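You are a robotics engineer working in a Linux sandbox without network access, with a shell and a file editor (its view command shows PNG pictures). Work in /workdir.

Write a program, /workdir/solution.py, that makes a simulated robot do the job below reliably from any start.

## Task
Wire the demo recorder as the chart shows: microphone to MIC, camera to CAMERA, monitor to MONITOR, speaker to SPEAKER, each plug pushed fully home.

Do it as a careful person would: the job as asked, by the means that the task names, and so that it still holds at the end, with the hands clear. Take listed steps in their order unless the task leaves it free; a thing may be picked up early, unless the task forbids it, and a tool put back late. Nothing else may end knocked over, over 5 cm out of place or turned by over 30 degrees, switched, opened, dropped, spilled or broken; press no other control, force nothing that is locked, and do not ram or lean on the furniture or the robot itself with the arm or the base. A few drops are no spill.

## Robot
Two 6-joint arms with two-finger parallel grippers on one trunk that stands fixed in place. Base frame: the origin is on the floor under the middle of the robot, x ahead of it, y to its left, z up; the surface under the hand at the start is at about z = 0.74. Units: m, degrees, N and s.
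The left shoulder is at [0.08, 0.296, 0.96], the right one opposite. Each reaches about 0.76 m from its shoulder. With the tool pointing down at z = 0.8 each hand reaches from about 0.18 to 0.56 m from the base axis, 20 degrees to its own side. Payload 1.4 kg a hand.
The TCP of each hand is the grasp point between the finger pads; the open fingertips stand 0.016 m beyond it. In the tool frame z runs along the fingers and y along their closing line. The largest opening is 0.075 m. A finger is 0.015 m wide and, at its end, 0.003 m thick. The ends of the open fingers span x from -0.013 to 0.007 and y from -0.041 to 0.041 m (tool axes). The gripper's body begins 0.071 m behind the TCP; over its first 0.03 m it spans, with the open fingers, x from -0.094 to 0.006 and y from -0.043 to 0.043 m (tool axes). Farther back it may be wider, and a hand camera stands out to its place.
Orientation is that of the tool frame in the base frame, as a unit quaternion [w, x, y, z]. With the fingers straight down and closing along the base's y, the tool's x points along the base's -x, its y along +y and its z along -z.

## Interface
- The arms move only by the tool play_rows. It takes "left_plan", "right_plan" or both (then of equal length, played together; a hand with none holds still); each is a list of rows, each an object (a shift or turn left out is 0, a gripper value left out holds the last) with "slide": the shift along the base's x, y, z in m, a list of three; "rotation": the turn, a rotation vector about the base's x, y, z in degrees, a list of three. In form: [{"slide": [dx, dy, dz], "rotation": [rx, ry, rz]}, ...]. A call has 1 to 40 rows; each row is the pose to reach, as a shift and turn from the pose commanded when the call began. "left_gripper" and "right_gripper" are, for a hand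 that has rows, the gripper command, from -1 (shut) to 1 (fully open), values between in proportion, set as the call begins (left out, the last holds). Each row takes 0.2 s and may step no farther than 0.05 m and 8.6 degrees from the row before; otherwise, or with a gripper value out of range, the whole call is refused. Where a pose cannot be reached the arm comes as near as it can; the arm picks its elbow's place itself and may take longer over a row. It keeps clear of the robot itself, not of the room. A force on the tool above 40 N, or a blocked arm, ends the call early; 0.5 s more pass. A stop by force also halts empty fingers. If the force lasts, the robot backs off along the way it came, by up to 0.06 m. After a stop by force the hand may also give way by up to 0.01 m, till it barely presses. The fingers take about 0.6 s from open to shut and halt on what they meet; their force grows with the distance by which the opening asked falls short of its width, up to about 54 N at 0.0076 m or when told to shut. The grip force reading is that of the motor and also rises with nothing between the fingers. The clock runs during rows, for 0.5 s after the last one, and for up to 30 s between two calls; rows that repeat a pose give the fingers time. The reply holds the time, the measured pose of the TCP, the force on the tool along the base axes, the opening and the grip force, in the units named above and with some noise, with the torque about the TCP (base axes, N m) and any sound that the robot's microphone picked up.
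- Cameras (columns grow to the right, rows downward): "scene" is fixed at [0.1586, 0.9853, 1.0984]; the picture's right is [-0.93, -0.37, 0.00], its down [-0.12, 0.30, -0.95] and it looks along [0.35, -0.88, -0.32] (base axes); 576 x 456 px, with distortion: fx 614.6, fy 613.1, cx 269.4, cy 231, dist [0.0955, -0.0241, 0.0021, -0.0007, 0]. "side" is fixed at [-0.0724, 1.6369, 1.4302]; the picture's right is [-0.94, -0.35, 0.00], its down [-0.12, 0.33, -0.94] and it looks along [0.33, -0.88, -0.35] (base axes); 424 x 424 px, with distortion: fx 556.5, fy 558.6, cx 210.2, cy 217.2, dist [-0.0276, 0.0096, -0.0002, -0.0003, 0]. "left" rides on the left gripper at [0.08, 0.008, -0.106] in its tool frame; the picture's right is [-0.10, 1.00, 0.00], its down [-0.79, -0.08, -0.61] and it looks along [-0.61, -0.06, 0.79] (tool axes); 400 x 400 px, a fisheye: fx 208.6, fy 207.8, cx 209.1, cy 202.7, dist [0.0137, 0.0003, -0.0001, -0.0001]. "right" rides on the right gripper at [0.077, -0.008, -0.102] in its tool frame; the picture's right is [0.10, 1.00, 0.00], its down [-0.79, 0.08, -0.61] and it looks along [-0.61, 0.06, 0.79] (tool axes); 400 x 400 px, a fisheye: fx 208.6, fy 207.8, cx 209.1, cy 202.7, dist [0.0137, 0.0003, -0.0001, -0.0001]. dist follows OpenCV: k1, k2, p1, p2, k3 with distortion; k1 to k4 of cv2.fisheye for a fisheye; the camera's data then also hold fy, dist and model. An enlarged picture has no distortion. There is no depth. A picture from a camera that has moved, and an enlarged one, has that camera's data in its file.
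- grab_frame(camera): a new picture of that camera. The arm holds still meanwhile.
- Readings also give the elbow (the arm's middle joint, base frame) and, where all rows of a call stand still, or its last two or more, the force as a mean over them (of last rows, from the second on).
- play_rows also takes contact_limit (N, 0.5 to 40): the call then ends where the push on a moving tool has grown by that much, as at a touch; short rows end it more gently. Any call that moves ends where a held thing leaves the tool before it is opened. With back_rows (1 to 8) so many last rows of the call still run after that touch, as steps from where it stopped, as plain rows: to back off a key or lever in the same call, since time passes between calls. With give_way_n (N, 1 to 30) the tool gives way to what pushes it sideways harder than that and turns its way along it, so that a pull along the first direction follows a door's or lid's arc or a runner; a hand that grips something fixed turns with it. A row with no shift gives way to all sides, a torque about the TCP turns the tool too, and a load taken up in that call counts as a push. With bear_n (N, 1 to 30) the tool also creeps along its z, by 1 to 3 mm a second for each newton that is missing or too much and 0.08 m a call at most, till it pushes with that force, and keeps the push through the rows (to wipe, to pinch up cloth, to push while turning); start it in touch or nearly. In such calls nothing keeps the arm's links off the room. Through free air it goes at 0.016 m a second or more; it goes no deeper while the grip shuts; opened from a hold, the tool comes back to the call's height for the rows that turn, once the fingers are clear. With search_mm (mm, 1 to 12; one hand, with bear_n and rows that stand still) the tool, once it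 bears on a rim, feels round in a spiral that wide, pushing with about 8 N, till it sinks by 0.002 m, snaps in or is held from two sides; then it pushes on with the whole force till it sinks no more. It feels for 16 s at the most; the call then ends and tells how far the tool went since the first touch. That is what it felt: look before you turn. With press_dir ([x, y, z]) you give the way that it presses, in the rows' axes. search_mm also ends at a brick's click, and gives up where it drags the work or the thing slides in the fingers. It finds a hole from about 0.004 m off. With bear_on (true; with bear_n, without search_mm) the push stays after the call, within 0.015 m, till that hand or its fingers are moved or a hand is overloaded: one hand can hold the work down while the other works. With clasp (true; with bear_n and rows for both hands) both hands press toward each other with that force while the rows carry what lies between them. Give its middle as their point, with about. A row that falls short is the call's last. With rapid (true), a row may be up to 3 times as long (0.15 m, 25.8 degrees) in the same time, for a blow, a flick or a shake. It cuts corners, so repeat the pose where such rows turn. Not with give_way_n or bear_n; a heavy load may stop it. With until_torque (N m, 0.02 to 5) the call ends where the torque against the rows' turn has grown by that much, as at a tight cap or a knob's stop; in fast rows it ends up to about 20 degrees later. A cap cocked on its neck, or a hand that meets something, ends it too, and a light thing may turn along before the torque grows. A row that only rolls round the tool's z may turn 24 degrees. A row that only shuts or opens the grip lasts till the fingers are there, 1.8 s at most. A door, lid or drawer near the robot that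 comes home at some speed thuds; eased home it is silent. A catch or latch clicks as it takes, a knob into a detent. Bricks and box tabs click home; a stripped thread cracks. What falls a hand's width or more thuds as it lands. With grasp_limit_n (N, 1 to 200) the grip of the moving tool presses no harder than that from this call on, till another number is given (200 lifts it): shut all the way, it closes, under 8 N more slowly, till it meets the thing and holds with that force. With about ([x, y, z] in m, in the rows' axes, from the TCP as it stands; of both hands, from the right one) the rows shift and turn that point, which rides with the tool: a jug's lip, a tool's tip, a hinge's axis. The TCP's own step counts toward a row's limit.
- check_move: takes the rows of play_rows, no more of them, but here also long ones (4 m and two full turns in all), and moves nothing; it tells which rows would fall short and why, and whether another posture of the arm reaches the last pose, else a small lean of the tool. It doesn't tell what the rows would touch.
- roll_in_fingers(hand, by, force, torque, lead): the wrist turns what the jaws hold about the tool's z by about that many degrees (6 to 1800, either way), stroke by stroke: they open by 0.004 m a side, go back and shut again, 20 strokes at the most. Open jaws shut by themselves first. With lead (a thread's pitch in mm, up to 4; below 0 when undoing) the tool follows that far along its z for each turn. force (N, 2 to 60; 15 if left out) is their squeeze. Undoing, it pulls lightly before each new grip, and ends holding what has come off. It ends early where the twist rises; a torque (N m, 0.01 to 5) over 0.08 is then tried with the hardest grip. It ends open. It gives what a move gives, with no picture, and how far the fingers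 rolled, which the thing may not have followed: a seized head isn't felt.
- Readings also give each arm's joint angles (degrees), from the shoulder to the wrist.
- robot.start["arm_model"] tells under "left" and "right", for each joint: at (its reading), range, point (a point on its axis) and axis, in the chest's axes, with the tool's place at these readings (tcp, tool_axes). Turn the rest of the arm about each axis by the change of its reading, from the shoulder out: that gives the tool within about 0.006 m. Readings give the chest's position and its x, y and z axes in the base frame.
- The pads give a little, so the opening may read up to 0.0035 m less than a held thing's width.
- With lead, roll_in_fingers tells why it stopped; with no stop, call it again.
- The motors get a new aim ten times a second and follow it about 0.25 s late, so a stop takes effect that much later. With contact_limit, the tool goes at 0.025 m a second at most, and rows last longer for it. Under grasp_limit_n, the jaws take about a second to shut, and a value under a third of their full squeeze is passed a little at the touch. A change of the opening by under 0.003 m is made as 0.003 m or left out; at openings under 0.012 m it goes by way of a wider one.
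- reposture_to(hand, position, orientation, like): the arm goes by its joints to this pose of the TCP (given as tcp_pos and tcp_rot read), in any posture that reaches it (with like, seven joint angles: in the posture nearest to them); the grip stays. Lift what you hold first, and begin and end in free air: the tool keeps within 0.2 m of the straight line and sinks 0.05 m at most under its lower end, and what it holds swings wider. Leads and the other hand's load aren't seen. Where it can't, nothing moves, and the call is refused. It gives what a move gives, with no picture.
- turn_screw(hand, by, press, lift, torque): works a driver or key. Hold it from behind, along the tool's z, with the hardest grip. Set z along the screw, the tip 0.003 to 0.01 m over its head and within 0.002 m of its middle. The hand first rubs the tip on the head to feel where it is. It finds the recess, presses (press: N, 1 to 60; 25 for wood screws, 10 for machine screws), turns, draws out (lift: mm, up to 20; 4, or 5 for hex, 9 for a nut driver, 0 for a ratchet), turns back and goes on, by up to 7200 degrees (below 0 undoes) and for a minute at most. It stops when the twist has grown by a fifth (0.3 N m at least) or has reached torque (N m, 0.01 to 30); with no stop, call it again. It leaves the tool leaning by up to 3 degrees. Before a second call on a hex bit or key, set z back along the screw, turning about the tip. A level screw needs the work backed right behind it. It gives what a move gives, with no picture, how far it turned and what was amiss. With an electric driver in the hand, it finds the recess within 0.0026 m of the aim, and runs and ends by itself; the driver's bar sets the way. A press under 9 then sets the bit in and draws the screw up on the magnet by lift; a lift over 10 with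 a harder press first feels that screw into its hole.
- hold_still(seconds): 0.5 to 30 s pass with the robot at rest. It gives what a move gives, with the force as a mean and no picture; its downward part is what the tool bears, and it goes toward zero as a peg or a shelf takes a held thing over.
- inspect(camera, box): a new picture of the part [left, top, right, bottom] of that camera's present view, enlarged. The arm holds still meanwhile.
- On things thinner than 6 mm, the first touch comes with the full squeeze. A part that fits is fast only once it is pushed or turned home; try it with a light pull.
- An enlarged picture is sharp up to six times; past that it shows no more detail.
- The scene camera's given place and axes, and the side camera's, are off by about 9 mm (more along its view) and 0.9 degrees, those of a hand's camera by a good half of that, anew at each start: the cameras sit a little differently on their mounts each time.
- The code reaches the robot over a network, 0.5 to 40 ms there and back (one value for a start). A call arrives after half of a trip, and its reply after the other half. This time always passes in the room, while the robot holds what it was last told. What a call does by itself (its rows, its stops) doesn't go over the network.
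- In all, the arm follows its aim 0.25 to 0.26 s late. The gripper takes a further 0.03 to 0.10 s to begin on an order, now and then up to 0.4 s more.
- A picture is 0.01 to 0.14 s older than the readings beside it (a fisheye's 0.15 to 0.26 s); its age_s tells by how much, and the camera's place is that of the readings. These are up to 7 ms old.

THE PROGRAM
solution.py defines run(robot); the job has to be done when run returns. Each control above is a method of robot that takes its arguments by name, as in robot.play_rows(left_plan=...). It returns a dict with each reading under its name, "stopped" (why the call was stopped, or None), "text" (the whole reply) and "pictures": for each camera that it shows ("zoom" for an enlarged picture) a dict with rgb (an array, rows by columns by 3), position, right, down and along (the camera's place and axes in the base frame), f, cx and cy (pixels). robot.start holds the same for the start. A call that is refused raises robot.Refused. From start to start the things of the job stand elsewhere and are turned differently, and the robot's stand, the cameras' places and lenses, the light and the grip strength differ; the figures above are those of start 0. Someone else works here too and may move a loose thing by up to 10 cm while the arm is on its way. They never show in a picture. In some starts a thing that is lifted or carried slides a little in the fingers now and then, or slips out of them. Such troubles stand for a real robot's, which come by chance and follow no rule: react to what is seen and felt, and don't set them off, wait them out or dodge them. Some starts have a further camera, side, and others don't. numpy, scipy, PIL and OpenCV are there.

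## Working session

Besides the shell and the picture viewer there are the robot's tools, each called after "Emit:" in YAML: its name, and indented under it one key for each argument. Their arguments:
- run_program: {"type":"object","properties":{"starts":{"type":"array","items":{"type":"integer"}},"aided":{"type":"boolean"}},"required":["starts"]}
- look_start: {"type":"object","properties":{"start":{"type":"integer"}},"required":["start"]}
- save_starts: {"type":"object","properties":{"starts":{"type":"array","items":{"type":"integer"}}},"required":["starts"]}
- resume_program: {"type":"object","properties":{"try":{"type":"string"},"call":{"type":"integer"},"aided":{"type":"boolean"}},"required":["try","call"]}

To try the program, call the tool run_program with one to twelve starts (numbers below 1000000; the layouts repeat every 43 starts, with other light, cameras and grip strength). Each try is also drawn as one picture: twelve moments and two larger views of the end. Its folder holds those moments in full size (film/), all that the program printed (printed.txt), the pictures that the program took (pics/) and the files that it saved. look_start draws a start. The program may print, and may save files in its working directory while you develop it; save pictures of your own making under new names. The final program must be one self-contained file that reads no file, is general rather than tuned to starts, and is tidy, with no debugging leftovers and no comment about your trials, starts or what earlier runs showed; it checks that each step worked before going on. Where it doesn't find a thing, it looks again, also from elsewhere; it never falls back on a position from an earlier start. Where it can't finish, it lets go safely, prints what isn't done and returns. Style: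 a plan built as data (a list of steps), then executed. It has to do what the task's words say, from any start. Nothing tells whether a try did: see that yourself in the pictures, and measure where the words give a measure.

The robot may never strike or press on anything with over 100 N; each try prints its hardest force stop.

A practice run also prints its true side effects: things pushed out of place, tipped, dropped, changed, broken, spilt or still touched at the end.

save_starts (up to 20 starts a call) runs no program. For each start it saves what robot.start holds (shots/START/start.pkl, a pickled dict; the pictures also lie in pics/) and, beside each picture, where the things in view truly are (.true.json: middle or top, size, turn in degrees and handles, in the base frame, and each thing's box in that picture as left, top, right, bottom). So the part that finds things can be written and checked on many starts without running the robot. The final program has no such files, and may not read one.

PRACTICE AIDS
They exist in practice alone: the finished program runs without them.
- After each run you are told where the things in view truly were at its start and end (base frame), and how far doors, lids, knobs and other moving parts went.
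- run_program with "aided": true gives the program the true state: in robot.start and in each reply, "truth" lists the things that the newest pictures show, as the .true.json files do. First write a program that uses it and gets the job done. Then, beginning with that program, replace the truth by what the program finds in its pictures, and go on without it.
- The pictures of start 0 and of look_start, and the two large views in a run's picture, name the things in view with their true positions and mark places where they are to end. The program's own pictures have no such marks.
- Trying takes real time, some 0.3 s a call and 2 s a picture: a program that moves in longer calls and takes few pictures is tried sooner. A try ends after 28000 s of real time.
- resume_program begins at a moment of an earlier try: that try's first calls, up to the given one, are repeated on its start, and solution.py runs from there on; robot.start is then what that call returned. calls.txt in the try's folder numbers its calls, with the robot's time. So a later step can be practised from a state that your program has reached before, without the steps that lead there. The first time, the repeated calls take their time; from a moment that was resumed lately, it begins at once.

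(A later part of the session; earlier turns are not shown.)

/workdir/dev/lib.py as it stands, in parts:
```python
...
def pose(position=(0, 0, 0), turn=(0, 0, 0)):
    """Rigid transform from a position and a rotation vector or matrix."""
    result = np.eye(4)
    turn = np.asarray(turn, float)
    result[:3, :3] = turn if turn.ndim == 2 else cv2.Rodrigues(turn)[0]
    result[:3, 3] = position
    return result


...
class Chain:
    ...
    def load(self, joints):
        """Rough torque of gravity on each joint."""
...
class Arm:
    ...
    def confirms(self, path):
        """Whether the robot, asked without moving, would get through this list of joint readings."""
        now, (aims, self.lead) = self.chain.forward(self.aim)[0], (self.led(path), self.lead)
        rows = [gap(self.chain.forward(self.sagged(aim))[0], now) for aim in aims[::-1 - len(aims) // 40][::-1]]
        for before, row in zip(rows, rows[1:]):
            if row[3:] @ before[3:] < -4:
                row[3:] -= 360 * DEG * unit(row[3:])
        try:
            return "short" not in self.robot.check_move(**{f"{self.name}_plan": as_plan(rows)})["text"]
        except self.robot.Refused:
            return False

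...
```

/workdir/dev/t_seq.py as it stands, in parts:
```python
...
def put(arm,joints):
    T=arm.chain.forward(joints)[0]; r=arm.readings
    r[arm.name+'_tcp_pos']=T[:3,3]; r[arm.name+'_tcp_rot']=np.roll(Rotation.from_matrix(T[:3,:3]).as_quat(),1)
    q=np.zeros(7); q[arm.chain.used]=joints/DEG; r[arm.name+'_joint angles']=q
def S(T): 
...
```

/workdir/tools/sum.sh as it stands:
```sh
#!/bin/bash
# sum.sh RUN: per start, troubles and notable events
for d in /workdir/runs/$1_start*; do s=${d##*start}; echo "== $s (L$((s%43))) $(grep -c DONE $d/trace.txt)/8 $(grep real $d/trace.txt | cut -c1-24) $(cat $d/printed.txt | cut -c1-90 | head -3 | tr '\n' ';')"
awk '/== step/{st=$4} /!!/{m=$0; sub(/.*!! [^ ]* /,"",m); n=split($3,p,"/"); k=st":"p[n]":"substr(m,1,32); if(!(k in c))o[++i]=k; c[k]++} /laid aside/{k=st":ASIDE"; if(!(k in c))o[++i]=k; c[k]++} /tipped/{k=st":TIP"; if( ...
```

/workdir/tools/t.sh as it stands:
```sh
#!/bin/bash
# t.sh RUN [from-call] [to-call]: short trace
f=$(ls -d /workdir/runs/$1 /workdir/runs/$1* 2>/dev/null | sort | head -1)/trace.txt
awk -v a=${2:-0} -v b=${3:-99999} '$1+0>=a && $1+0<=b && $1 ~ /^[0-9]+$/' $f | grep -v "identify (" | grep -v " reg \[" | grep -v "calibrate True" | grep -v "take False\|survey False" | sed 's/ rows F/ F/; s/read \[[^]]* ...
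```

Emit:
run_program:
  starts: [10,15,39]

```text
start 10: the program ran to its end; ended at 337 s after 305 calls; force stops 2, the hardest at 49 N; side effects: dr red lead is still touched; picture: runs/043_start10/film.png
truly, at the start (base frame, m): red microphone lead middle [0.179, 0.596, 0.744]; red microphone plug middle [0.102, 0.471, 0.747], turned 138.0 degrees; red microphone plug middle [0.294, 0.686, 0.747], turned -42.0 degrees; grey video lead middle [0.153, 0.69, 0.743]; grey video plug middle [0.115, 0.559, 0.746], turned 153.0 degrees; grey video plug middle [0.236, 0.797, 0.746], turned -27.0 degrees; black video lead middle [0.734, 0.09, 0.743]; black video plug middle [0.628, 0.004, 0.746], turned 140.0 degrees; black video plug middle [0.8, 0.208, 0.746], turned -40.0 degrees; green speaker lead middle [0.703, 0.133, 0.743]; green speaker plug middle [0.603, 0.037, 0.746], turned 145.0 degrees; green speaker plug middle [0.76, 0.259, 0.746], turned -35.0 degrees
truly, at the end (base frame, m): red microphone lead middle [0.138, 0.353, 0.757]; red microphone plug middle [0.174, 0.458, 0.763], turned 61.0 degrees; red microphone plug middle [0.096, 0.285, 0.647], turned -173.0 degrees; grey video lead middle [0.153, 0.69, 0.743]; grey video plug middle [0.115, 0.559, 0.746], turned 153.0 degrees; grey video plug middle [0.236, 0.797, 0.746], turned -27.0 degrees; black video lead middle [0.734, 0.09, 0.743]; black video plug middle [0.628, 0.004, 0.746], turned 140.0 degrees; black video plug middle [0.8, 0.208, 0.746], turned -40.0 degrees; green speaker lead middle [0.703, 0.133, 0.743]; green speaker plug middle [0.603, 0.037, 0.746], turned 145.0 degrees; green speaker plug middle [0.76, 0.259, 0.746], turned -35.0 degrees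; wiring chart middle [0.545, 0.56, 0.873], turned -42.0 degrees

start 15: the program ran to its end; ended at 294 s after 251 calls; force stops 0; side effects: none; picture: runs/043_start15/film.png
truly, at the start (base frame, m): red microphone lead middle [0.147, 0.609, 0.744]; red microphone plug middle [0.068, 0.486, 0.747], turned 137.0 degrees; red microphone plug middle [0.263, 0.698, 0.747], turned -43.0 degrees; grey video lead middle [0.064, 0.653, 0.743]; grey video plug middle [0.001, 0.533, 0.746], turned 142.0 degrees; grey video plug middle [0.167, 0.742, 0.746], turned -38.0 degrees; black video lead middle [0.69, 0.042, 0.744]; black video plug middle [0.593, -0.054, 0.746], turned 145.0 degrees; black video plug middle [0.745, 0.166, 0.746], turned -34.0 degrees; green speaker lead middle [0.739, 0.164, 0.743]; green speaker plug middle [0.661, 0.05, 0.746], turned 156.0 degrees; green speaker plug middle [0.771, 0.299, 0.746], turned -24.0 degrees
truly, at the end (base frame, m): red microphone lead middle [0.305, 0.117, 0.628]; red microphone plug middle [0.336, 0.129, 0.757], turned -30.0 degrees; red microphone plug middle [0.301, 0.132, 0.475], turned -178.0 degrees; grey video lead middle [0.064, 0.653, 0.743]; grey video plug middle [0.001, 0.533, 0.746], turned 142.0 degrees; grey video plug middle [0.167, 0.742, 0.746], turned -38.0 degrees; black video lead middle [0.69, 0.042, 0.744]; black video plug middle [0.593, -0.054, 0.746], turned 145.0 degrees; black video plug middle [0.745, 0.166, 0.746], turned -34.0 degrees; green speaker lead middle [0.739, 0.164, 0.743]; green speaker plug middle [0.661, 0.05, 0.746], turned 156.0 degrees; green speaker plug middle [0.771, 0.299, 0.746], turned -24.0 degrees

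start 39: the program ran to its end; ended at 587 s after 582 calls; force stops 0; side effects: none; picture: runs/043_start39/film.png
truly, at the start (base frame, m): red microphone lead middle [0.244, 0.53, 0.767]; red microphone plug middle [0.125, 0.451, 0.747], turned 127.0 degrees; red microphone plug middle [0.355, 0.625, 0.747], turned -53.0 degrees; grey video lead middle [0.04, 0.695, 0.743]; grey video plug middle [-0.007, 0.568, 0.746], turned 149.0 degrees; grey video plug middle [0.131, 0.796, 0.746], turned -31.0 degrees; black video lead middle [0.681, 0.03, 0.743]; black video plug middle [0.577, -0.058, 0.746], turned 141.0 degrees; black video plug middle [0.745, 0.15, 0.746], turned -39.0 degrees; green speaker lead middle [0.651, 0.115, 0.743]; green speaker plug middle [0.523, 0.061, 0.746], turned 124.0 degrees; green speaker plug middle [0.75, 0.211, 0.746], turned -56.0 degrees; wiring chart middle [0.631, 0.502, 0.873], turned -47.0 degrees
truly, at the end (base frame, m): red microphone lead middle [0.188, 0.4, 0.78]; red microphone plug middle [0.18, 0.519, 0.78], turned -46.0 degrees; red microphone plug middle [0.3, 0.398, 0.78], turned -49.0 degrees; grey video lead middle [0.413, 0.124, 0.748]; grey video plug middle [0.335, 0.237, 0.752], turned 31.0 degrees; grey video plug middle [0.491, 0.019, 0.746], turned -104.0 degrees; black video lead middle [0.681, 0.03, 0.743]; black video plug middle [0.577, -0.058, 0.746], turned 141.0 degrees; black video plug middle [0.745, 0.15, 0.746], turned -39.0 degrees; green speaker lead middle [0.651, 0.115, 0.743]; green speaker plug middle [0.523, 0.061, 0.746], turned 124.0 degrees; green speaker plug middle [0.75, 0.211, 0.746], turned -56.0 degrees; wiring chart middle [0.631, 0.502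, 0.873], turned -47.0 degrees
```

```bash
cd /workdir && tools/sum.sh 043; W=150 tools/t.sh 043_start10 | grep -v "fit#\|reg#" | head -90
```

```text
== 10 (L10) 0/8  305 real 554 s cpu 39 s 
TRACEBACK
TRACEBACK
fetch_red:go:the left arm was stopped: stoppe; microphone:turn; microphone:see_hold:the plug has slid in the fingers; microphone:travel:the left arm was stopped: stoppe x2; microphone:find_plug:no loose red plug was found x2; 
== 15 (L15) 0/8  251 real 458 s cpu 22 s 
TRACEBACK
TRACEBACK
microphone:see_hold:the plug has slid in the fingers x4; microphone:go:the way is not free; 
== 39 (L39) 2/8  582 real 971 s cpu 44 s 
TRACEBACK
TRACEBACK
microphone:see_hold:the plug has slid in the fingers x3; microphone:recover:the left arm was stopped: out of; microphone:push_again:the fingers did not get the plug; MIC:push:the left arm was stopped: stoppe x4; camera:turn; camera:connect:the plug has turned in the finge; camera:TIP; 
 0 rows ['(350.0 330.0 740.0 | 45.0 0.0 0.0)', '(355.0 315.0 740.0 | 57.0 0.0 0.0)', '(345.0 345.0 740.0 | 33.0 0.0 0.0)', '(360.0 295.0 740.0 | 69.0 
 11 tips True [-0.4 -4.6 -7.2 -0.2 0.2 0. ]
 24 calibrated left row (373.9 332.5 740.0 | 43.8 0.0 0.0)
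 24 plan of 11
 24 == step fetch_red
 40 spot#8 [('0.87', '-83 278 180'), ('0.41', '37 334 20')]
 42 spot#9 [('0.85', '-82 278 180')]
 43 plug (-83.8 276.9 7.3 | -176.9 0.1 -0.3)
 57 took at (-83.8 276.9 4.4 | -41.9 24.0 0.0) w 31.2
 69 [play_rows] stopped in row 1 (left hand): the held thing left the tool; 
 69 !! carry_out/fetch/lay_out/go  stopped in row 1 (left hand): the held thing left the tool; 
 69 recover w 0.0
 79 spot#14 [('0.87', '-109 316 160')]
 80 plug (-108.6 316.7 6.7 | 157.0 1.5 -0.5)
 92 took at (-108.6 316.7 4.4 | -23.0 24.0 -0.0) w 13.7
 109 laid out (-137.9 -18.0 63.1 | -91.1 23.9 -3.3)
 113 spot#19 [('0.96', '-132 -20 90')]
 114 plug (-131.7 -21.0 7.2 | 87.6 2.4 1.2)
 114 FETCHED fetch_red
 114 == step microphone
 116 spot#22 [('0.97', '-132 -20 90')]
 117 plug (-132.0 -21.0 7.3 | 87.3 2.7 -0.3)
 121 use Hold(pitch=-23, pinch=0.003, short=0.01, roll=-18) room 18.5
 127 took at (-132.0 -21.0 4.4 | -92.7 24.0 0.0) w 14.0
 131 laid (-118.9 -32.9 65.5 | -160.7 23.9 0.2)
 135 spot#26 [('0.89', '-121 -21 50')]
 136 plug (-121.2 -22.9 7.3 | 44.7 1.8 0.3)
 140 use Hold(pitch=-23, pinch=0.003, short=0.01, roll=-18) room 19.1
 146 took at (-122.6 -24.3 4.5 | 44.7 23.0 0.0) w 14.0
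 165 !! carry_out/connect/insert/measure_hold/see_hold the plug has slid in the fingers
 165 recover w 13.7
 188 spot#36 [('0.87', '-171 -118 0')]
 189 plug (-170.7 -118.7 7.6 | -5.7 0.6 0.6)
 193 use Hold(pitch=-23, pinch=0.003, short=0.01, roll=-18) room 18.6
 199 took at (-172.7 -118.5 4.5 | -5.7 23.0 -0.0) w 13.7
 216 [play_rows] stopped in row 34 (left hand): the force on the tool passed its limit at 46 N (the readings are from after the stop); 
 216 !! carry_out/connect/insert/carry/travel  stopped in row 34 (left hand): the force on the tool passed its limit at 46 N (the readings are from af
 216 recover w 14.0
 225 [play_rows] stopped in row 15 (left hand): the force on the tool passed its limit at 49 N (the readings are from after the stop); 
 225 !! carry_out/recover/travel  stopped in row 15 (left hand): the force on the tool passed its limit at 49 N (the readings are from after the stop)
 233 spot#44 [('0.62', '-50 219 30')]
 237 spot#47 []
 240 spot#48 []
 242 spot#49 []
 244 spot#50 []
 246 spot#51 []
 248 spot#52 [('0.69', '-49 229 10')]
 259 spot#53 []
 260 !! carry_out/connect/find_plug no loose red plug was found
 260 recover w 74.9
 273 spot#57 [('0.61', '-50 219 30')]
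 277 spot#60 []
 280 spot#61 []
 282 spot#62 []
 284 spot#63 []
 286 spot#64 []
 288 spot#65 [('0.69', '-50 229 -20')]
 299 spot#66 []
 300 !! carry_out/connect/find_plug no loose red plug was found
 300 recover w 74.9
 305 GIVING UP
 305 real 554 s cpu 39 s
```

```bash
cd /workdir && W=150 tools/t.sh 043_start15 | grep -v "fit#\|reg#" | head -60
```

```text
 0 rows ['(380.0 300.0 740.0 | 48.0 0.0 0.0)', '(375.0 315.0 740.0 | 36.0 0.0 0.0)', '(385.0 285.0 740.0 | 60.0 0.0 0.0)', '(390.0 270.0 740.0 | 72.0 
 13 tips True [ 2.1 -3.5 -17.7 -0.1 0.2 0.1]
 26 calibrated left row (377.6 358.8 740.0 | 44.8 0.0 0.0)
 26 plan of 11
 26 == step fetch_red
 29 spot#8 [('0.94', '-98 311 180')]
 30 plug (-97.6 310.7 6.5 | -176.8 1.7 -0.7)
 44 took at (-97.6 310.7 3.5 | -10.8 32.0 0.0) w 14.0
 61 laid out (-128.0 -20.9 65.0 | -89.9 23.7 -0.4)
 65 spot#13 [('0.97', '-138 -22 80')]
 66 plug (-137.9 -22.7 7.2 | 78.4 2.9 0.2)
 66 FETCHED fetch_red
 66 == step microphone
 68 spot#16 [('0.97', '-138 -22 80')]
 69 plug (-138.0 -22.6 7.2 | 78.3 3.1 -0.0)
 72 use Hold(pitch=-23, pinch=0.003, short=0.01, roll=-18) room 19.7
 84 took at (-138.4 -24.6 4.2 | 57.3 26.0 -0.0) w 13.9
 104 !! carry_out/connect/insert/measure_hold/see_hold the plug has slid in the fingers
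 104 recover w 13.9
 122 spot#26 [('0.96', '-118 -19 70'), ('0.94', '-93 -118 0')]
 123 plug (-93.6 -118.7 7.5 | -2.9 2.8 0.1)
 126 use Hold(pitch=-23, pinch=0.003, short=0.01, roll=-18) room 20.0
 132 took at (-95.5 -118.6 4.5 | -2.9 23.0 0.0) w 13.9
 141 !! carry_out/connect/insert/measure_hold/see_hold the plug has slid in the fingers
 141 recover w 13.9
 154 spot#36 [('0.95', '-98 -44 60'), ('0.92', '-100 -117 -10')]
 155 plug (-102.5 -116.8 7.6 | -6.3 1.5 0.0)
 158 use Hold(pitch=-23, pinch=0.003, short=0.01, roll=-18) room 20.1
 164 took at (-104.5 -116.6 4.5 | -6.3 23.0 0.0) w 13.9
 173 !! carry_out/connect/insert/measure_hold/see_hold the plug has slid in the fingers
 173 recover w 13.9
 186 spot#46 [('0.97', '-112 -51 60'), ('0.95', '-105 -116 0')]
 187 plug (-105.6 -116.2 7.7 | -0.8 1.2 0.0)
 190 use Hold(pitch=-23, pinch=0.003, short=0.01, roll=-18) room 20.1
 196 took at (-107.6 -116.1 4.5 | -0.8 23.0 0.0) w 13.9
 202 hold (1.8 0.5 3.8 | 1.1 -22.7 -0.4)
 203 !! carry_out/connect/insert/measure_hold/touch/stand_off/go the way is not free
 203 recover w 13.9
 216 spot#56 [('0.97', '-148 -23 80'), ('0.91', '-111 -109 0')]
 217 plug (-111.5 -109.9 7.6 | -5.6 1.3 -0.1)
 220 use Hold(pitch=-23, pinch=0.003, short=0.01, roll=-18) room 20.4
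 226 took at (-113.5 -109.7 4.5 | -5.6 23.0 0.0) w 13.9
 235 !! carry_out/connect/insert/measure_hold/see_hold the plug has slid in the fingers
 235 recover w 13.9
 251 GIVING UP
 251 real 458 s cpu 22 s
```

```bash
cd /workdir && W=150 tools/t.sh 043_start15 84 142 | grep "fit#"; W=150 tools/t.sh 043_start10 146 170 | grep "fit#"; W=170 tools/t.sh 043_start39 | grep -v "fit#\|reg#" | head -150; cat dev/v.py
```

```text
 104 fit#20 see_hold (-50.5 230.7 64.1 | 0.6 -9.4 0.1) q 0.12 rel (0.2 0.2 -0.2 | 0.8 -2.9 -0.1)
 104 fit#21 see_hold (-48.7 230.5 64.6 | -0.1 0.9 0.2) q 0.21 rel (1.3 -0.0 0.9 | 0.1 -2.6 -0.0)
 104 fit#22 see_hold (-51.0 230.7 64.4 | 0.6 -9.7 0.2) q 0.12 rel (0.2 0.2 -0.4 | 0.9 6.9 0.2)
 104 fit#23 see_hold (-49.5 230.5 63.4 | -0.1 17.2 0.3) q 0.10 rel (0.1 -0.0 0.2 | 0.0 3.7 0.0)
 104 fit#24 see_hold (-52.3 230.9 64.0 | 1.0 -21.9 -0.2) q 0.11 rel (-0.7 0.4 -0.7 | 1.3 4.6 0.2)
 129 fit#29 take (-93.2 -118.6 7.3 | -2.9 0.5 0.0) q 0.96 rel (0.3 0.1 0.0 | 0.1 0.5 0.0)
 141 fit#30 see_hold (-45.4 226.3 64.4 | -1.0 -3.4 -1.1) q 0.17 rel (-1.0 -0.2 0.1 | -1.2 1.7 -0.1)
 141 fit#31 see_hold (-42.5 226.2 65.1 | -0.3 6.5 -1.3) q 0.24 rel (1.4 -0.2 1.3 | -0.3 1.6 -0.1)
 141 fit#32 see_hold (-47.7 226.4 63.6 | 0.0 -19.7 -1.0) q 0.10 rel (-2.9 -0.0 -0.5 | -0.5 -4.6 0.1)
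 141 fit#33 see_hold (-39.5 226.2 67.1 | -1.1 23.8 -1.6) q 0.47 rel (3.0 -0.4 4.7 | -0.6 8.9 -0.1)
 141 fit#34 see_hold (-48.1 226.5 63.4 | 0.3 -25.0 -1.1) q 0.10 rel (-2.9 0.1 -0.6 | -0.4 0.1 0.1)
 165 fit#30 see_hold (-51.1 227.3 63.0 | -0.2 -3.7 -1.0) q 0.07 rel (-0.2 0.0 -0.1 | -0.1 0.3 0.0)
 165 fit#31 see_hold (-49.6 227.2 63.1 | -0.5 2.0 -1.0) q 0.07 rel (0.7 -0.1 0.6 | -0.4 -4.0 0.0)
 165 fit#32 see_hold (-52.3 227.3 62.8 | -0.0 -12.3 -1.0) q 0.08 rel (-1.0 0.0 -0.5 | -0.1 1.7 -0.0)
 165 fit#33 see_hold (-50.0 227.3 61.9 | -0.2 16.5 -0.9) q 0.00 rel (0.0 0.1 -0.1 | 0.3 0.5 0.0)
 165 fit#34 see_hold (-53.3 227.2 62.6 | -0.4 -23.4 -0.8) q 0.05 rel (-1.6 -0.0 -0.6 | -0.6 0.6 -0.0)
 0 rows ['(385.0 305.0 740.0 | 45.0 0.0 0.0)', '(370.0 325.0 740.0 | 54.0 0.0 0.0)', '(375.0 315.0 740.0 | 33.0 0.0 0.0)', '(380.0 305.0 740.0 | 66.0 0.0 0.0)']
 9 tips True [-1.4 2. 3.9 -0.2 0. 0.4]
 22 calibrated left row (368.2 328.8 740.0 | 46.1 0.0 0.0)
 22 plan of 11
 22 == step fetch_red
 25 spot#8 [('0.85', '-81 246 170')]
 27 spot#9 [('0.78', '-80 245 170')]
 28 plug (-81.6 244.6 7.3 | 172.0 0.6 0.4)
 42 took at (-75.7 243.8 7.2 | 140.0 24.0 12.0) w 13.7
 61 laid out (-104.1 -26.7 63.4 | 50.2 23.8 0.7)
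 65 spot#14 [('0.97', '-102 -15 50')]
 66 plug (-102.3 -15.6 7.4 | 48.4 2.6 -0.2)
 66 FETCHED fetch_red
 66 == step microphone
 68 spot#17 [('0.97', '-102 -15 50')]
 69 plug (-101.7 -16.0 7.3 | 48.2 2.6 -0.4)
 73 use Hold(pitch=-23, pinch=0.003, short=0.01, roll=-18) room 23.4
 79 took at (-103.1 -17.5 4.5 | 48.2 23.0 0.0) w 13.7
 91 !! carry_out/connect/insert/measure_hold/see_hold the plug has slid in the fingers
 91 recover w 13.7
 104 spot#27 [('0.84', '-121 -109 -10'), ('0.65', '-140 -319 90')]
 105 plug (-121.9 -109.5 7.3 | -11.4 2.0 0.3)
 109 use Hold(pitch=-23, pinch=0.003, short=0.01, roll=-18) room 23.4
 115 took at (-123.9 -109.1 4.5 | -11.4 23.0 -0.0) w 13.5
 131 !! carry_out/connect/insert/measure_hold/see_hold the plug has slid in the fingers
 131 recover w 13.8
 164 spot#37 [('0.81', '-122 -109 -10'), ('0.49', '-180 -325 -90')]
 165 plug (-122.9 -109.6 7.4 | -10.7 2.1 0.2)
 169 use Hold(pitch=-23, pinch=0.003, short=0.01, roll=-18) room 23.6
 175 took at (-124.9 -109.2 4.5 | -10.7 23.0 0.0) w 13.5
 190 !! carry_out/connect/insert/measure_hold/see_hold the plug has slid in the fingers
 190 recover w 13.7
 192 [play_rows] left hand out of reach, approached as far as the arm can: row 2 (row 2: the arm would meet the robot's body; short by 0.013 m and 3.0 degrees)
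 192 !! carry_out/recover  out of reach
 201 spot#47 [('0.84', '-100 -66 -10'), ('0.62', '-160 -293 -90')]
 202 plug (-101.2 -66.4 7.7 | -9.0 1.5 0.2)
 206 use Hold(pitch=-23, pinch=0.003, short=0.01, roll=-18) room 23.3
 212 took at (-103.2 -66.1 4.5 | -9.0 23.0 0.0) w 13.5
 227 hold (2.0 0.2 4.2 | -0.2 -23.3 0.2)
 239 touch (0.3 266.3 48.2 | 0.5 -0.7 2.2) F 4 f [-6. -7. 1.] w 13.5 from [ 4.4 14.1 -0.6]
 240 hold (1.6 0.2 4.4 | -0.2 -23.0 0.2)
 253 touch (0.8 266.8 38.0 | 0.4 -0.7 2.3) F 4 f [-7. -7. 1.] w 13.5 from [ 3.9 15.4 -0.6]
 267 touch (11.0 255.5 41.1 | -0.2 -3.3 1.9) F 4 f [-2. -5. -2.] w 13.5 from [ 4.2 13.6 -0.5]
 269 press_home (17.4 255.6 41.4 | -0.0 -2.1 0.4) F 4 f [-4. -7. 1.] w 13.5
 278 in socket (-28.6 255.8 39.9 | -0.5 -1.2 -0.0)
 283 in socket (-28.5 255.7 39.9 | -0.6 -1.2 -0.0)
 288 use Hold(pitch=-20, pinch=0.013, short=0, roll=-18) room 19.8
 296 !! carry_out/connect/push_again the fingers did not get the plug
 296 recover w 0.0
 306 in socket (-29.0 255.4 40.0 | -0.2 -0.8 -0.1)
 311 use Hold(pitch=-20, pinch=0.013, short=0, roll=-18) room 19.6
 321 push_again (17.6 255.3 38.8 | 0.2 0.1 -0.2) 
 323 press_home (18.1 255.4 39.4 | 0.0 0.3 0.1) F 4 f [-4. -2. -4.] w 13.5
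 325 press_home (18.6 255.1 39.6 | 0.4 0.3 -0.0) F 7 f [-6. -4. -5.] w 13.5
 327 press_home (20.0 255.0 40.0 | 0.2 0.1 0.2) F 11 f [-8. -7. -5.] w 13.5
 329 press_home (20.1 255.1 40.0 | 0.1 0.1 0.2) F 11 f [ -9. -10. -1.] w 13.5
 331 press_home (24.5 255.0 40.5 | -0.2 -0.9 0.4) F 15 f [ -9. -14. -2.] w 13.5
 332 [play_rows] heard: snap
 333 press_home (30.4 255.3 41.1 | 0.1 -0.4 0.7) F 15 f [-11. -15. -1.] w 13.5
 335 press_home (30.3 255.2 41.1 | 0.2 -0.4 0.7) F 15 f [-14. -16. 1.] w 13.5
 344 in socket (-15.5 255.2 40.2 | -0.5 -1.3 -0.2)
 344 DONE microphone
 344 == step MIC
 367 spot#74 [('0.96', '-89 9 -110')]
 368 plug (-88.2 10.3 7.3 | -112.0 0.9 -0.5)
 370 use Hold(pitch=-15, pinch=0.009, short=0, roll=18) room 16.0
 376 took at (-85.2 17.7 5.2 | -112.0 15.0 0.0) w 13.3
 379 hold (10.4 0.1 5.6 | -0.5 -13.6 0.1)
 392 touch (-1.6 85.0 49.7 | -0.2 0.6 1.0) F 4 f [-7. -6. 1.] w 13.3 from [-3.1 -0.2 -0.6]
 393 hold (12.1 -0.0 4.8 | -0.7 -14.2 0.1)
 406 touch (2.1 84.5 41.5 | -0.2 -0.1 0.1) F 4 f [-6. -5. -1.] w 13.3 from [-3.3 -2. 0.1]
 408 enter (9.5 82.7 44.0 | 0.8 -1.7 -0.6) F 4 f [ 2. -2. -3.] w 13.5
 410 press_home (9.6 82.6 43.1 | -0.0 0.3 -0.3) F 4 f [-7. -6. 1.] w 13.5
 412 press_home (9.9 82.5 43.2 | -0.0 0.6 -0.3) F 7 f [ -8. -10. -0.] w 13.5
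 414 press_home (9.8 82.9 42.9 | -0.0 0.6 -0.5) F 11 f [ -9. -12. 0.] w 13.5
 416 press_home (9.8 82.8 43.1 | -0.1 0.6 -0.5) F 15 f [ -9. -14. 1.] w 13.5
 418 press_home (9.9 82.8 42.7 | 0.1 0.6 -0.4) F 18 f [-11. -16. 1.] w 13.5
 420 press_home (9.9 82.8 42.8 | 0.0 0.6 -0.4) F 20 f [-13. -18. 0.] w 13.5
 422 press_home (10.1 82.8 42.7 | 0.1 0.6 -0.4) F 25 f [-12. -9. -0.] w 13.5
 424 press_home (10.2 82.9 42.8 | 0.3 0.5 -0.4) F 29 f [-10. -10. -0.] w 13.5
 426 press_home (10.2 82.9 42.6 | 0.3 0.6 -0.6) F 31 f [-13. -12. -0.] w 13.5
 428 press_home (10.5 82.9 42.5 | 0.4 0.8 -0.6) F 31 f [-12. -9. 1.] w 13.5
 430 press_home (10.6 83.0 42.3 | 0.4 0.9 -0.6) F 31 f [-10. -11. 0.] w 13.5
 440 in socket (-35.9 83.1 40.0 | 1.0 -1.3 -0.2)
 445 in socket (-35.9 83.2 40.0 | 1.1 -1.2 -0.3)
 447 use Hold(pitch=-12, pinch=0.007, short=0, roll=18) room 21.0
 456 push_again (11.3 83.9 39.3 | 0.0 -0.2 0.9) 
 458 press_home (12.0 84.0 39.6 | 0.0 0.2 0.2) F 4 f [-2. -4. -5.] w 13.5
 460 press_home (13.2 84.1 39.7 | 0.2 0.1 -0.0) F 7 f [-4. -5. -7.] w 13.3
 462 press_home (13.6 84.2 39.8 | 0.3 -0.0 -0.0) F 7 f [-5. -5. -6.] w 13.3
 464 press_home (19.1 83.8 40.9 | 0.5 -0.6 -0.6) F 11 f [-6. -7. -8.] w 13.5
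 466 press_home (19.3 84.0 41.0 | 0.3 0.5 -0.4) F 11 f [-13. -10. -0.] w 13.5
 468 press_home (19.4 83.9 40.6 | 0.3 0.6 -0.3) F 15 f [-14. -13. -2.] w 13.5
 470 press_home (19.6 83.7 40.9 | 0.2 0.6 -0.5) F 18 f [-16. -15. -4.] w 13.5
 472 press_home (19.7 83.6 40.8 | 0.3 0.6 -0.5) F 20 f [-15. -14. -5.] w 13.5
 474 press_home (19.8 83.7 40.7 | 0.5 0.6 -0.4) F 25 f [ -8. -11. -0.] w 13.5
 476 press_home (20.0 83.8 40.7 | 0.5 0.6 -0.4) F 29 f [-11. -10. -2.] w 13.5
 477 [play_rows] stopped in row 7 (left hand): the arm was blocked; 
 477 !! carry_out/connect/push_again/press_home/push  stopped in row 7 (left hand): the arm was blocked; 
 478 press_home (21.1 84.1 41.0 | 0.7 0.4 -0.6) 
 479 [play_rows] stopped in row 9 (left hand): the arm was blocked; 
 479 !! carry_out/connect/push_again/press_home/push  stopped in row 9 (left hand): the arm was blocked; 
 480 press_home (27.9 83.9 41.6 | 0.2 0.2 -1.0) 
 481 [play_rows] stopped in row 10 (left hand): the arm was blocked; 
 481 !! carry_out/connect/push_again/press_home/push  stopped in row 10 (left hand): the arm was blocked; 
 482 press_home (31.5 83.8 41.1 | -0.1 0.6 -0.9) 
 483 [play_rows] heard: snap | stopped in row 9 (left hand): the arm was blocked (hand on something outside); 
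 483 !! carry_out/connect/push_again/press_home/push  stopped in row 9 (left hand): the arm was blocked (hand on something outside); 
 484 press_home (32.8 83.7 41.0 | -0.2 1.0 -0.8) 
 486 press_home (32.5 83.7 40.5 | -0.2 1.1 -0.8) F 20 f [-23. -16. -5.] w 13.5
 495 in socket (-15.6 84.2 40.2 | -0.1 -1.0 0.1)
 495 DONE MIC
 495 == step fetch_grey
 504 spot#102 [('0.96', '-104 422 -170')]
 506 spot#103 [('0.93', '-105 421 -170')]
 507 plug (-103.9 422.3 5.4 | -166.2 0.5 -0.7)
 514 took at (-103.9 422.3 4.4 | 13.8 24.0 0.0) w 20.3
 533 laid out (-115.5 -58.2 65.7 | -89.0 23.6 0.6)
 537 spot#109 [('0.92', '-114 -61 100')]
 538 plug (-113.4 -61.7 5.6 | 97.6 3.8 -0.6)
 538 FETCHED fetch_grey
 538 == step camera
 540 spot#113 [('0.91', '-114 -61 100')]
 541 plug (-113.6 -61.6 5.5 | 97.1 3.5 -0.7)
 546 use Hold(pitch=-20, pinch=0.013, short=0, roll=0) room 17.6
 552 took at (-113.6 -61.6 4.4 | -82.9 24.0 0.0) w 19.9
 556 laid (-119.7 -67.3 65.9 | -161.3 23.4 -2.4)
 560 spot#118 [('0.90', '-112 -54 40')]
 561 plug (-112.3 -53.9 6.1 | 38.6 -1.1 -1.7)
 566 use Hold(pitch=-17, pinch=0.011, short=0, roll=0) room 12.6
 572 took at (-120.1 -60.1 5.1 | 38.6 17.0 -0.0) w 11.5
 572 !! carry_out/connect the plug has turned in the fingers
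 572 recover w 11.5
 578 tipped (-97.7 -89.3 25.3 | 38.1 12.2 0.0)
 582 GIVING UP
 582 real 971 s cpu 44 s
# v.py run [tags or indices...] : montage of kept pictures with fitted plugs
from k import *
L={'red':RED,'grey':GREY,'black':BLACK,'green':GREEN}
K=load(sys.argv[1]); sel=sys.argv[4:]; ims=[]; lab=[]
def want(i,k):
    for s in sel:
        if '-' in s and s[0].isdigit():
            a,b=s.split('-')
            if int(a)<=i<=int(b): return True
        elif s==k['tag'] or s==str(i): return True
    return not sel
for i,k in enumerate(K):
    if not want(i,k): continue
    im=bgr(k['v'])
    if k.get('P') is not None:
        o=draw_plug(im.copy(),k['v'],L[k['lead']],k['P']); im=cv2.addWeighted(im,0.5,o,0.5,0)
    ims.append(cv2.resize(im,None,fx=400/im.shape[1],fy=400/im.shape[1],interpolation=cv2.INTER_AREA) if k['tag'] in('scene','side') else im[::-1,::-1]); lab.append(f"{i} {k['tag']}")
montage(ims,int(sys.argv[2]),'/workdir/out/m1.png',float(sys.argv[3]),lab); print(len(K),len(ims))
```

```bash
cd /workdir && python3 dev/v.py 043_start15 4 0.8 20 30 33 40 recover; cp out/m1.png out/m2.png; python3 dev/v.py 043_start10 4 0.8 10-13 30 recover
```

```text
66 9
70 9
```

View /workdir/out/m2.png

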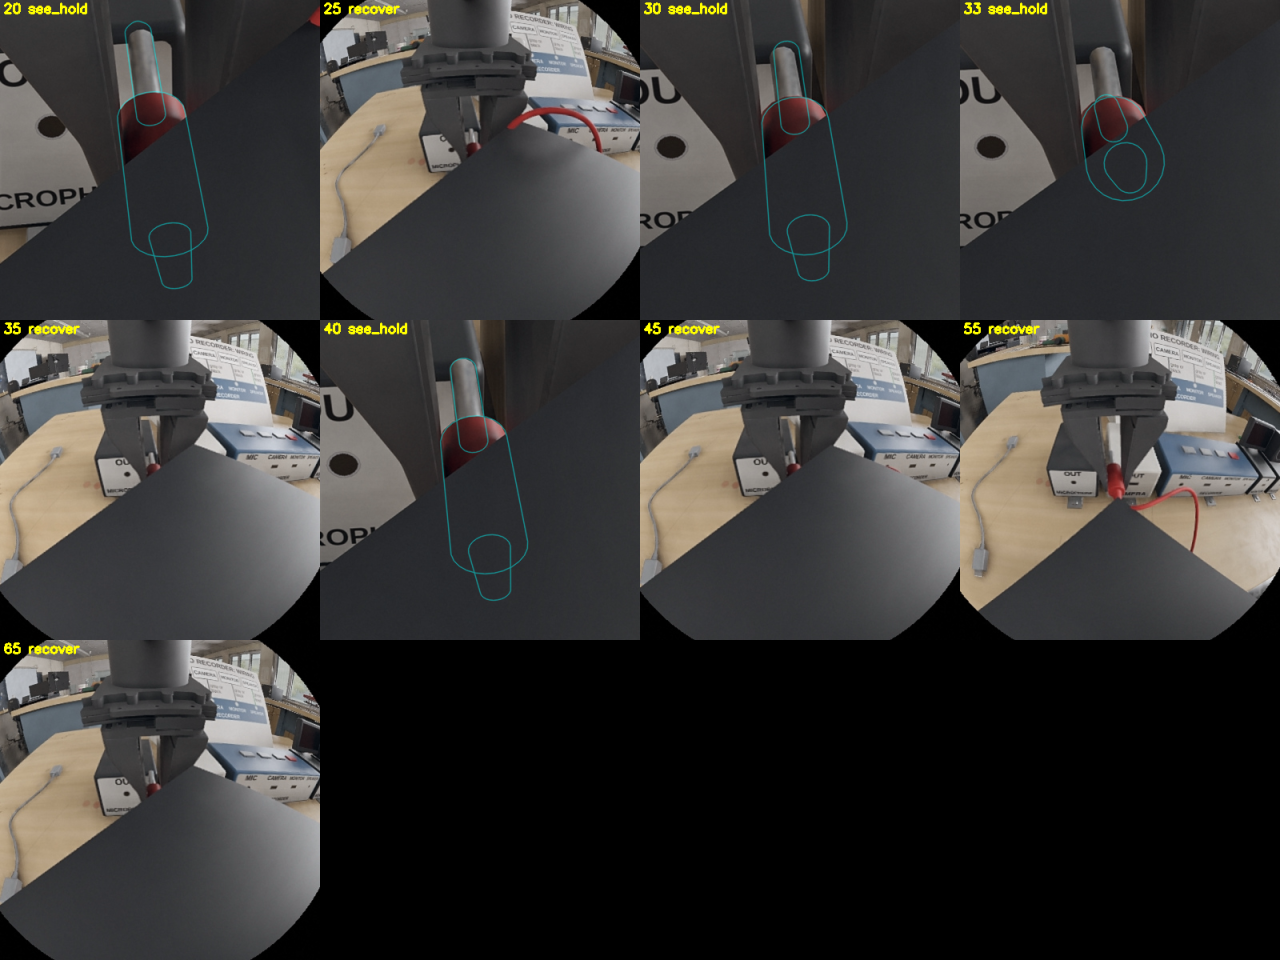

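View /workdir/out/m1.png

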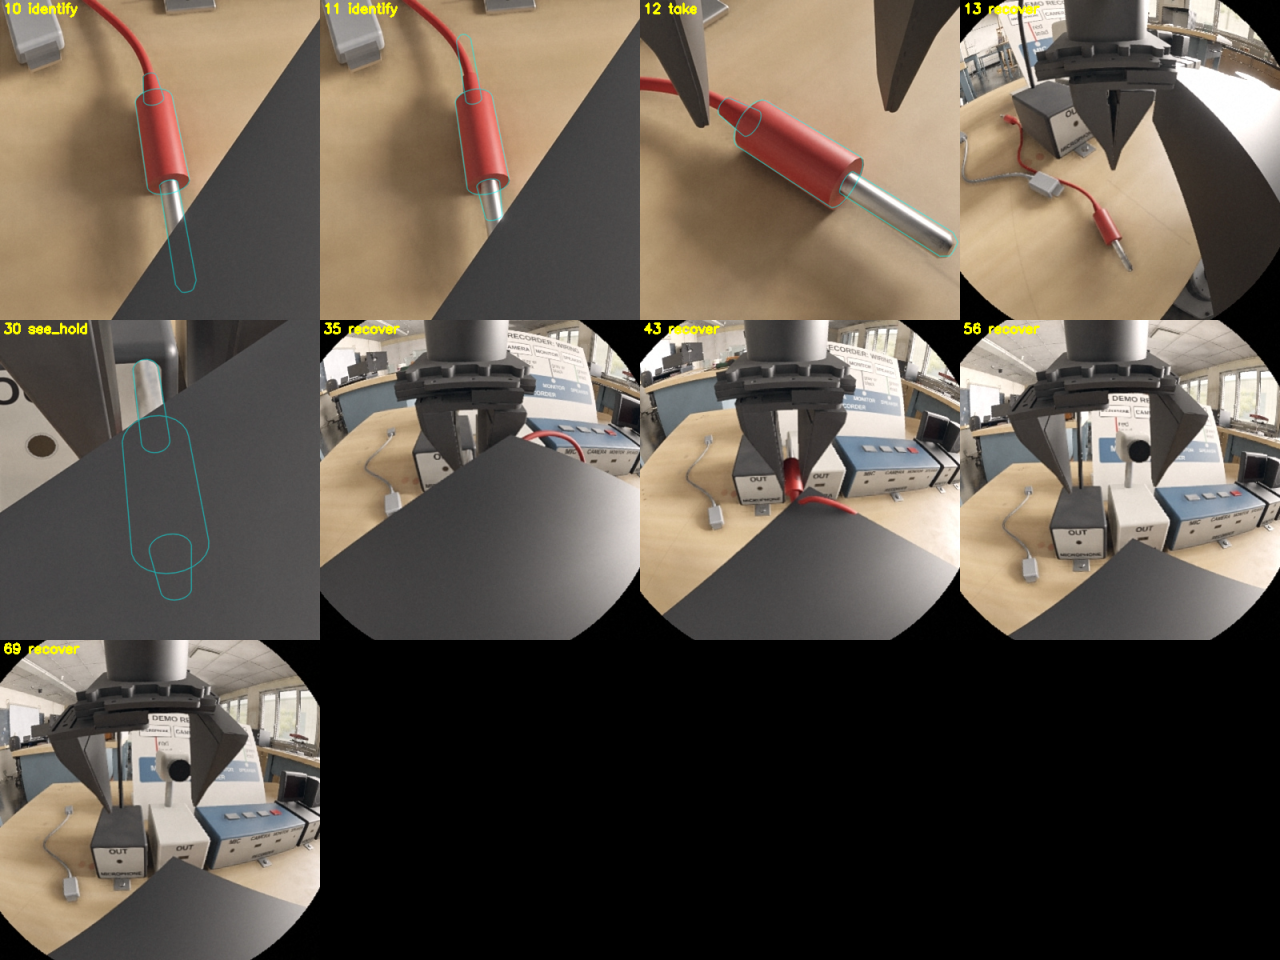

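```bash
cd /workdir && python3 dev/v.py 043_start39 4 0.8 118-126; W=150 tools/t.sh 043_start39 556 582 | grep "fit#"; cat > dev/t_log.py <<'E'
# t_log.py RUN a b : calls with joint readings
import pickle,sys,numpy as np
np.set_printoptions(suppress=True,precision=1,linewidth=200)
L=pickle.load(open(f'/workdir/runs/{sys.argv[1]}/log.pkl','rb'))
for i in range(int(sys.argv[2]),int(sys.argv[3])):
    if L[i] is None: continue
    n,k,r=L[i]; h='right' if 'right_plan' in k else 'left'
    if n=='play_rows':
        p=k[h+'_plan']; print(i+1,len(p),np.array(p[-1]['slide'])*1000,np.array(p[-1]['rotation']),'->',np.array(r[h+'_tcp_pos'])*1000,np.array(r[h+'_joint angles']),np.array(r[h+'_force']).round(),r[h+'_width'])
    elif n=='check_move': print(i+1,'check',r['text'][:90].replace('\n','|'))
    else: print(i+1,n)
E
python3 dev/t_log.py 043_start39 212 256
```

```text
131 9
 569 fit#122 take (-112.2 -52.1 6.0 | 37.3 -0.2 -0.2) q 0.66 rel (1.1 1.3 -0.0 | -1.3 -0.2 -0.2)
 569 fit#123 take (-112.0 -52.2 6.1 | 37.0 -3.7 -9.3) q 0.71 rel (1.5 1.0 -1.7 | -1.7 -11.7 -9.1)
 569 fit#124 take (-111.6 -51.9 6.2 | 37.5 -3.4 -19.6) q 0.69 rel (2.7 1.1 -3.0 | -1.2 -19.4 -19.2)
 569 fit#125 take (-111.0 -50.9 10.3 | 38.3 6.5 0.4) q 0.64 rel (3.2 1.5 -0.1 | -0.3 -17.5 0.6)
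 569 fit#126 take (-114.3 -56.7 10.4 | 34.9 0.1 90.6) q 0.42 rel (-3.4 -0.0 1.0 | -0.1 -3.7 0.6)
 569 fit#127 take (-113.5 -53.5 8.0 | 36.9 -0.1 -6.3) q 0.71 rel (-0.7 0.7 -1.1 | -1.6 -0.7 -26.3)
 569 fit#128 take (-113.0 -52.2 8.8 | 38.1 -0.4 -55.7) q 0.94 rel (0.5 1.6 0.6 | -0.6 -0.2 -35.7)
213 check every row is in reach
214 check every row is in reach
215 check every row is in reach
216 check every row is in reach
217 check every row is in reach
218 check every row is in reach
219 check every row is in reach
220 check every row is in reach
221 check left hand would fall short: row 9 (row 9: the arm would meet the robot's body; short by 0.
222 check every row is in reach
223 check every row is in reach
224 check every row is in reach
225 check every row is in reach
226 29 [-213.9  244.3   31.7] [-1.6 10.9  7.4] -> [142.9 476.4 836.6] [-59.4  -5.1   0.  143.4  34.   92.8 -13.5] [2. 1. 1.] 0.0135
227 inspect
228 check every row is in reach
229 check every row is in reach
230 18 [-20.8  32.7 -34.5] [ -6.3 -17.1   0.2] -> [109.4 496.7 798.3] [-81.5   7.    0.  142.7  27.7  74.8 -34.4] [ 1. -3.  1.] 0.0135
231 check every row is in reach
232 check every row is in reach
233 7 [10.5  5.6  0.4] [-0.3 -0.   0.4] -> [116.5 504.4 798. ] [-80.1   8.7   0.  140.8  27.7  74.8 -33.2] [-1. -2. -0.] 0.0135
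234 grab_frame
235 check every row is in reach
236 7 [8.4 6.2 0.8] [-0.  -0.3  0. ] -> [124.6 510.  799.1] [-78.6   9.8   0.  139.1  27.9  74.7 -31.5] [-2. -4.  0.] 0.0135
237 grab_frame
238 9 [21.  31.8  4.8] [ 5.6 -3.6 -0.6] -> [129.7 508.3 799.5] [-77.4  10.9   0.  137.9  29.2  74.8 -29.8] [-6. -7.  1.] 0.0135
239 grab_frame
240 3 [-23.4 -17.5  -5.2] [-2.1  4.9  0.9] -> [125.2 510.8 799.1] [-77.8  10.8   0.  137.9  28.9  75.8 -30. ] [0. 0. 1.] 0.0135
241 check every row is in reach
242 check every row is in reach
243 9 [-15.8 -26.4  -8.6] [-1.3 -1.6 -0.6] -> [109.8 498.8 788.5] [-81.4   8.8   0.  143.7  24.3  74.7 -34.5] [ 2.  2. -1.] 0.0135
244 check every row is in reach
245 check every row is in reach
246 8 [10.4  5.6 -1. ] [-1.9  0.1  0.5] -> [116.9 503.8 788.3] [-80.   10.3   0.  141.9  24.6  74.8 -33. ] [-2. -3.  0.] 0.0135
247 grab_frame
248 check every row is in reach
249 check every row is in reach
250 7 [7.8 6.8 0.4] [-0.  -0.1  0.1] -> [123.5 510.9 789.8] [-78.8  11.5   0.  140.   25.   74.8 -31.5] [-2. -4.  0.] 0.0135
251 grab_frame
252 9 [21.2 32.4  4.9] [ 5.6 -3.7 -0.6] -> [128.9 509.  789.2] [-77.7  12.8   0.  138.8  26.3  74.6 -30. ] [-7. -7.  1.] 0.0135
253 grab_frame
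254 3 [-24.5 -17.3  -6. ] [-2.1  4.9  0.9] -> [124.  511.9 788.8] [-78.2  12.7   0.  138.8  25.9  75.7 -30.3] [0. 0. 0.] 0.0135
255 check every row is in reach
256 check every row is in reach
```

View /workdir/out/m1.png

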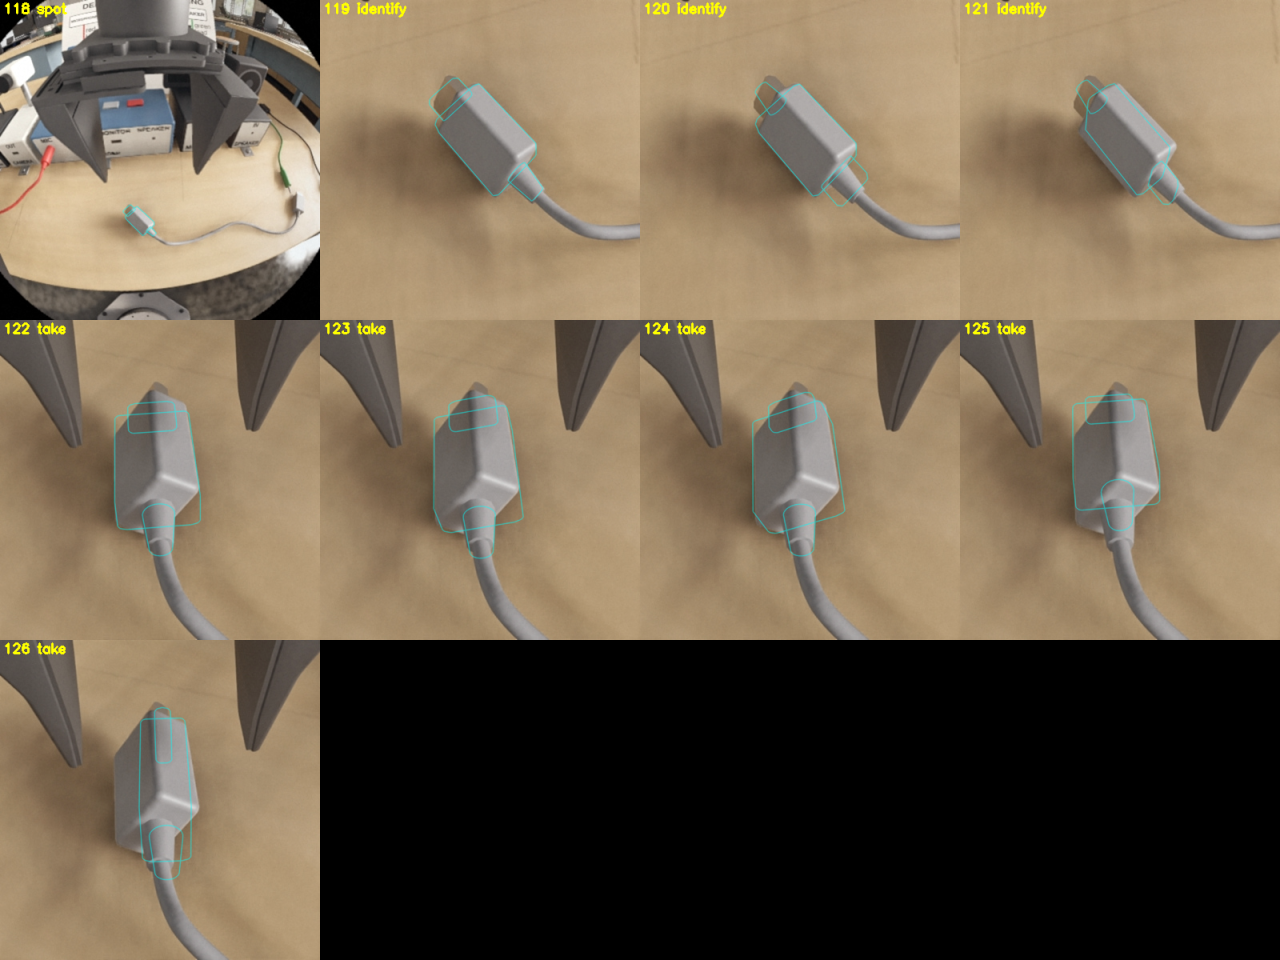

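```bash
cd /workdir && W=150 tools/t.sh 043_start39 226 268; grep -h "plug (\| laid\|== step\|took" runs/041_start*/trace.txt | grep -A7 "fetch_grey\|step camera" | cut -c1-90 | head -50
```

```text
 227 fit#51 see_hold (-59.6 237.0 83.3 | -0.3 3.0 1.2) q 0.88 rel (0.5 0.2 0.2 | -0.2 -0.3 0.1)
 227 hold (2.0 0.2 4.2 | -0.2 -23.3 0.2)
 239 touch (0.3 266.3 48.2 | 0.5 -0.7 2.2) F 4 f [-6. -7. 1.] w 13.5 from [ 4.4 14.1 -0.6]
 240 fit#52 see_hold (-59.9 237.0 83.6 | -0.3 3.3 1.2) q 0.88 rel (0.0 0.0 0.3 | -0.0 0.3 0.0)
 240 hold (1.6 0.2 4.4 | -0.2 -23.0 0.2)
 253 touch (0.8 266.8 38.0 | 0.4 -0.7 2.3) F 4 f [-7. -7. 1.] w 13.5 from [ 3.9 15.4 -0.6]
 267 touch (11.0 255.5 41.1 | -0.2 -3.3 1.9) F 4 f [-2. -5. -2.] w 13.5 from [ 4.2 13.6 -0.5]
 185 == step fetch_grey
 188  plug (-22.5 328.4 5.7 | -162.2 -1.1 -0.1)
 194  took at (-22.5 328.4 3.5 | 31.8 32.0 0.0) w 20.3
 200  laid out (-129.1 -55.1 65.3 | -90.5 23.9 -0.8)
 204  plug (-128.8 -58.2 6.0 | 94.2 1.7 -7.3)
 204 == step camera
 207  plug (-129.1 -58.0 6.1 | 93.6 1.9 -7.9)
 213  took at (-129.1 -58.0 4.4 | -86.4 24.0 0.0) w 20.3
 217  laid (-121.3 -67.7 67.7 | -160.5 22.8 -0.8)
 221  plug (-123.0 -61.2 5.9 | 35.2 -0.6 2.0)
 233  plug (-123.7 -60.6 5.9 | 37.1 -0.8 -0.2)
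 245  plug (-123.7 -59.1 5.8 | 40.3 -0.7 0.2)
 257  plug (-122.8 -59.8 5.7 | 41.4 -0.7 -0.1)
--
 795 == step camera
 798  plug (-132.8 -61.7 6.2 | 68.7 0.7 -6.0)
 809  plug (-130.7 -62.0 6.3 | 68.6 1.5 -8.0)
 815  took at (-130.7 -62.0 10.9 | -111.4 24.0 0.0) w 19.9
 819  laid (-117.0 -72.2 63.7 | -160.9 23.4 -0.6)
 823  plug (-121.0 -59.0 5.9 | 47.2 -0.9 -1.9)
 834  plug (-120.9 -59.3 6.1 | 47.0 -0.8 -4.2)
 845  plug (-120.7 -59.0 6.1 | 47.4 -1.0 -3.9)
--
 173 == step fetch_grey
 178  plug (-122.7 390.5 5.5 | -173.2 -0.3 -0.3)
 184  took at (-122.7 390.5 4.4 | 6.8 24.0 0.0) w 20.2
 191  laid out (-125.0 -61.5 65.4 | -90.2 23.8 -0.1)
 195  plug (-123.6 -63.9 5.8 | 93.7 3.6 -0.0)
 195 == step camera
 198  plug (-123.9 -63.4 5.8 | 93.6 3.4 -0.0)
 204  took at (-123.9 -63.4 4.4 | -86.4 24.0 0.0) w 20.2
 208  laid (-120.8 -69.4 63.1 | -160.5 23.3 -0.1)
 212  plug (-116.9 -55.3 5.9 | 42.6 -0.8 0.8)
 224  plug (-117.0 -55.3 5.9 | 42.9 -1.1 -0.6)
 236  plug (-116.2 -56.3 5.9 | 43.1 -1.1 -0.8)
 248  plug (-115.2 -57.0 5.9 | 44.2 -1.0 -0.8)
--
 675 == step camera
 678  plug (-108.2 -54.3 5.4 | 55.1 5.0 0.7)
 684  took at (-112.7 -60.9 5.2 | 48.1 15.0 -0.0) w 20.2
 714  plug (-116.5 -66.7 5.7 | -67.6 -0.2 1.2)
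 725  plug (-116.6 -67.0 5.6 | -67.5 -0.3 1.1)
 736  plug (-116.2 -67.0 5.6 | -67.5 -0.3 1.1)
 747  plug (-116.6 -66.9 5.6 | -67.5 -0.2 1.2)
 758  plug (-116.7 -66.7 5.6 | -67.6 -0.4 1.1)
--
 212 == step fetch_grey
 217  plug (-103.9 422.5 5.5 | -166.2 0.3 -0.4)
 223  took at (-103.9 422.5 4.4 | 13.8 24.0 0.0) w 19.9
 230  laid out (-140.4 -66.5 65.7 | -89.8 25.0 0.1)
```

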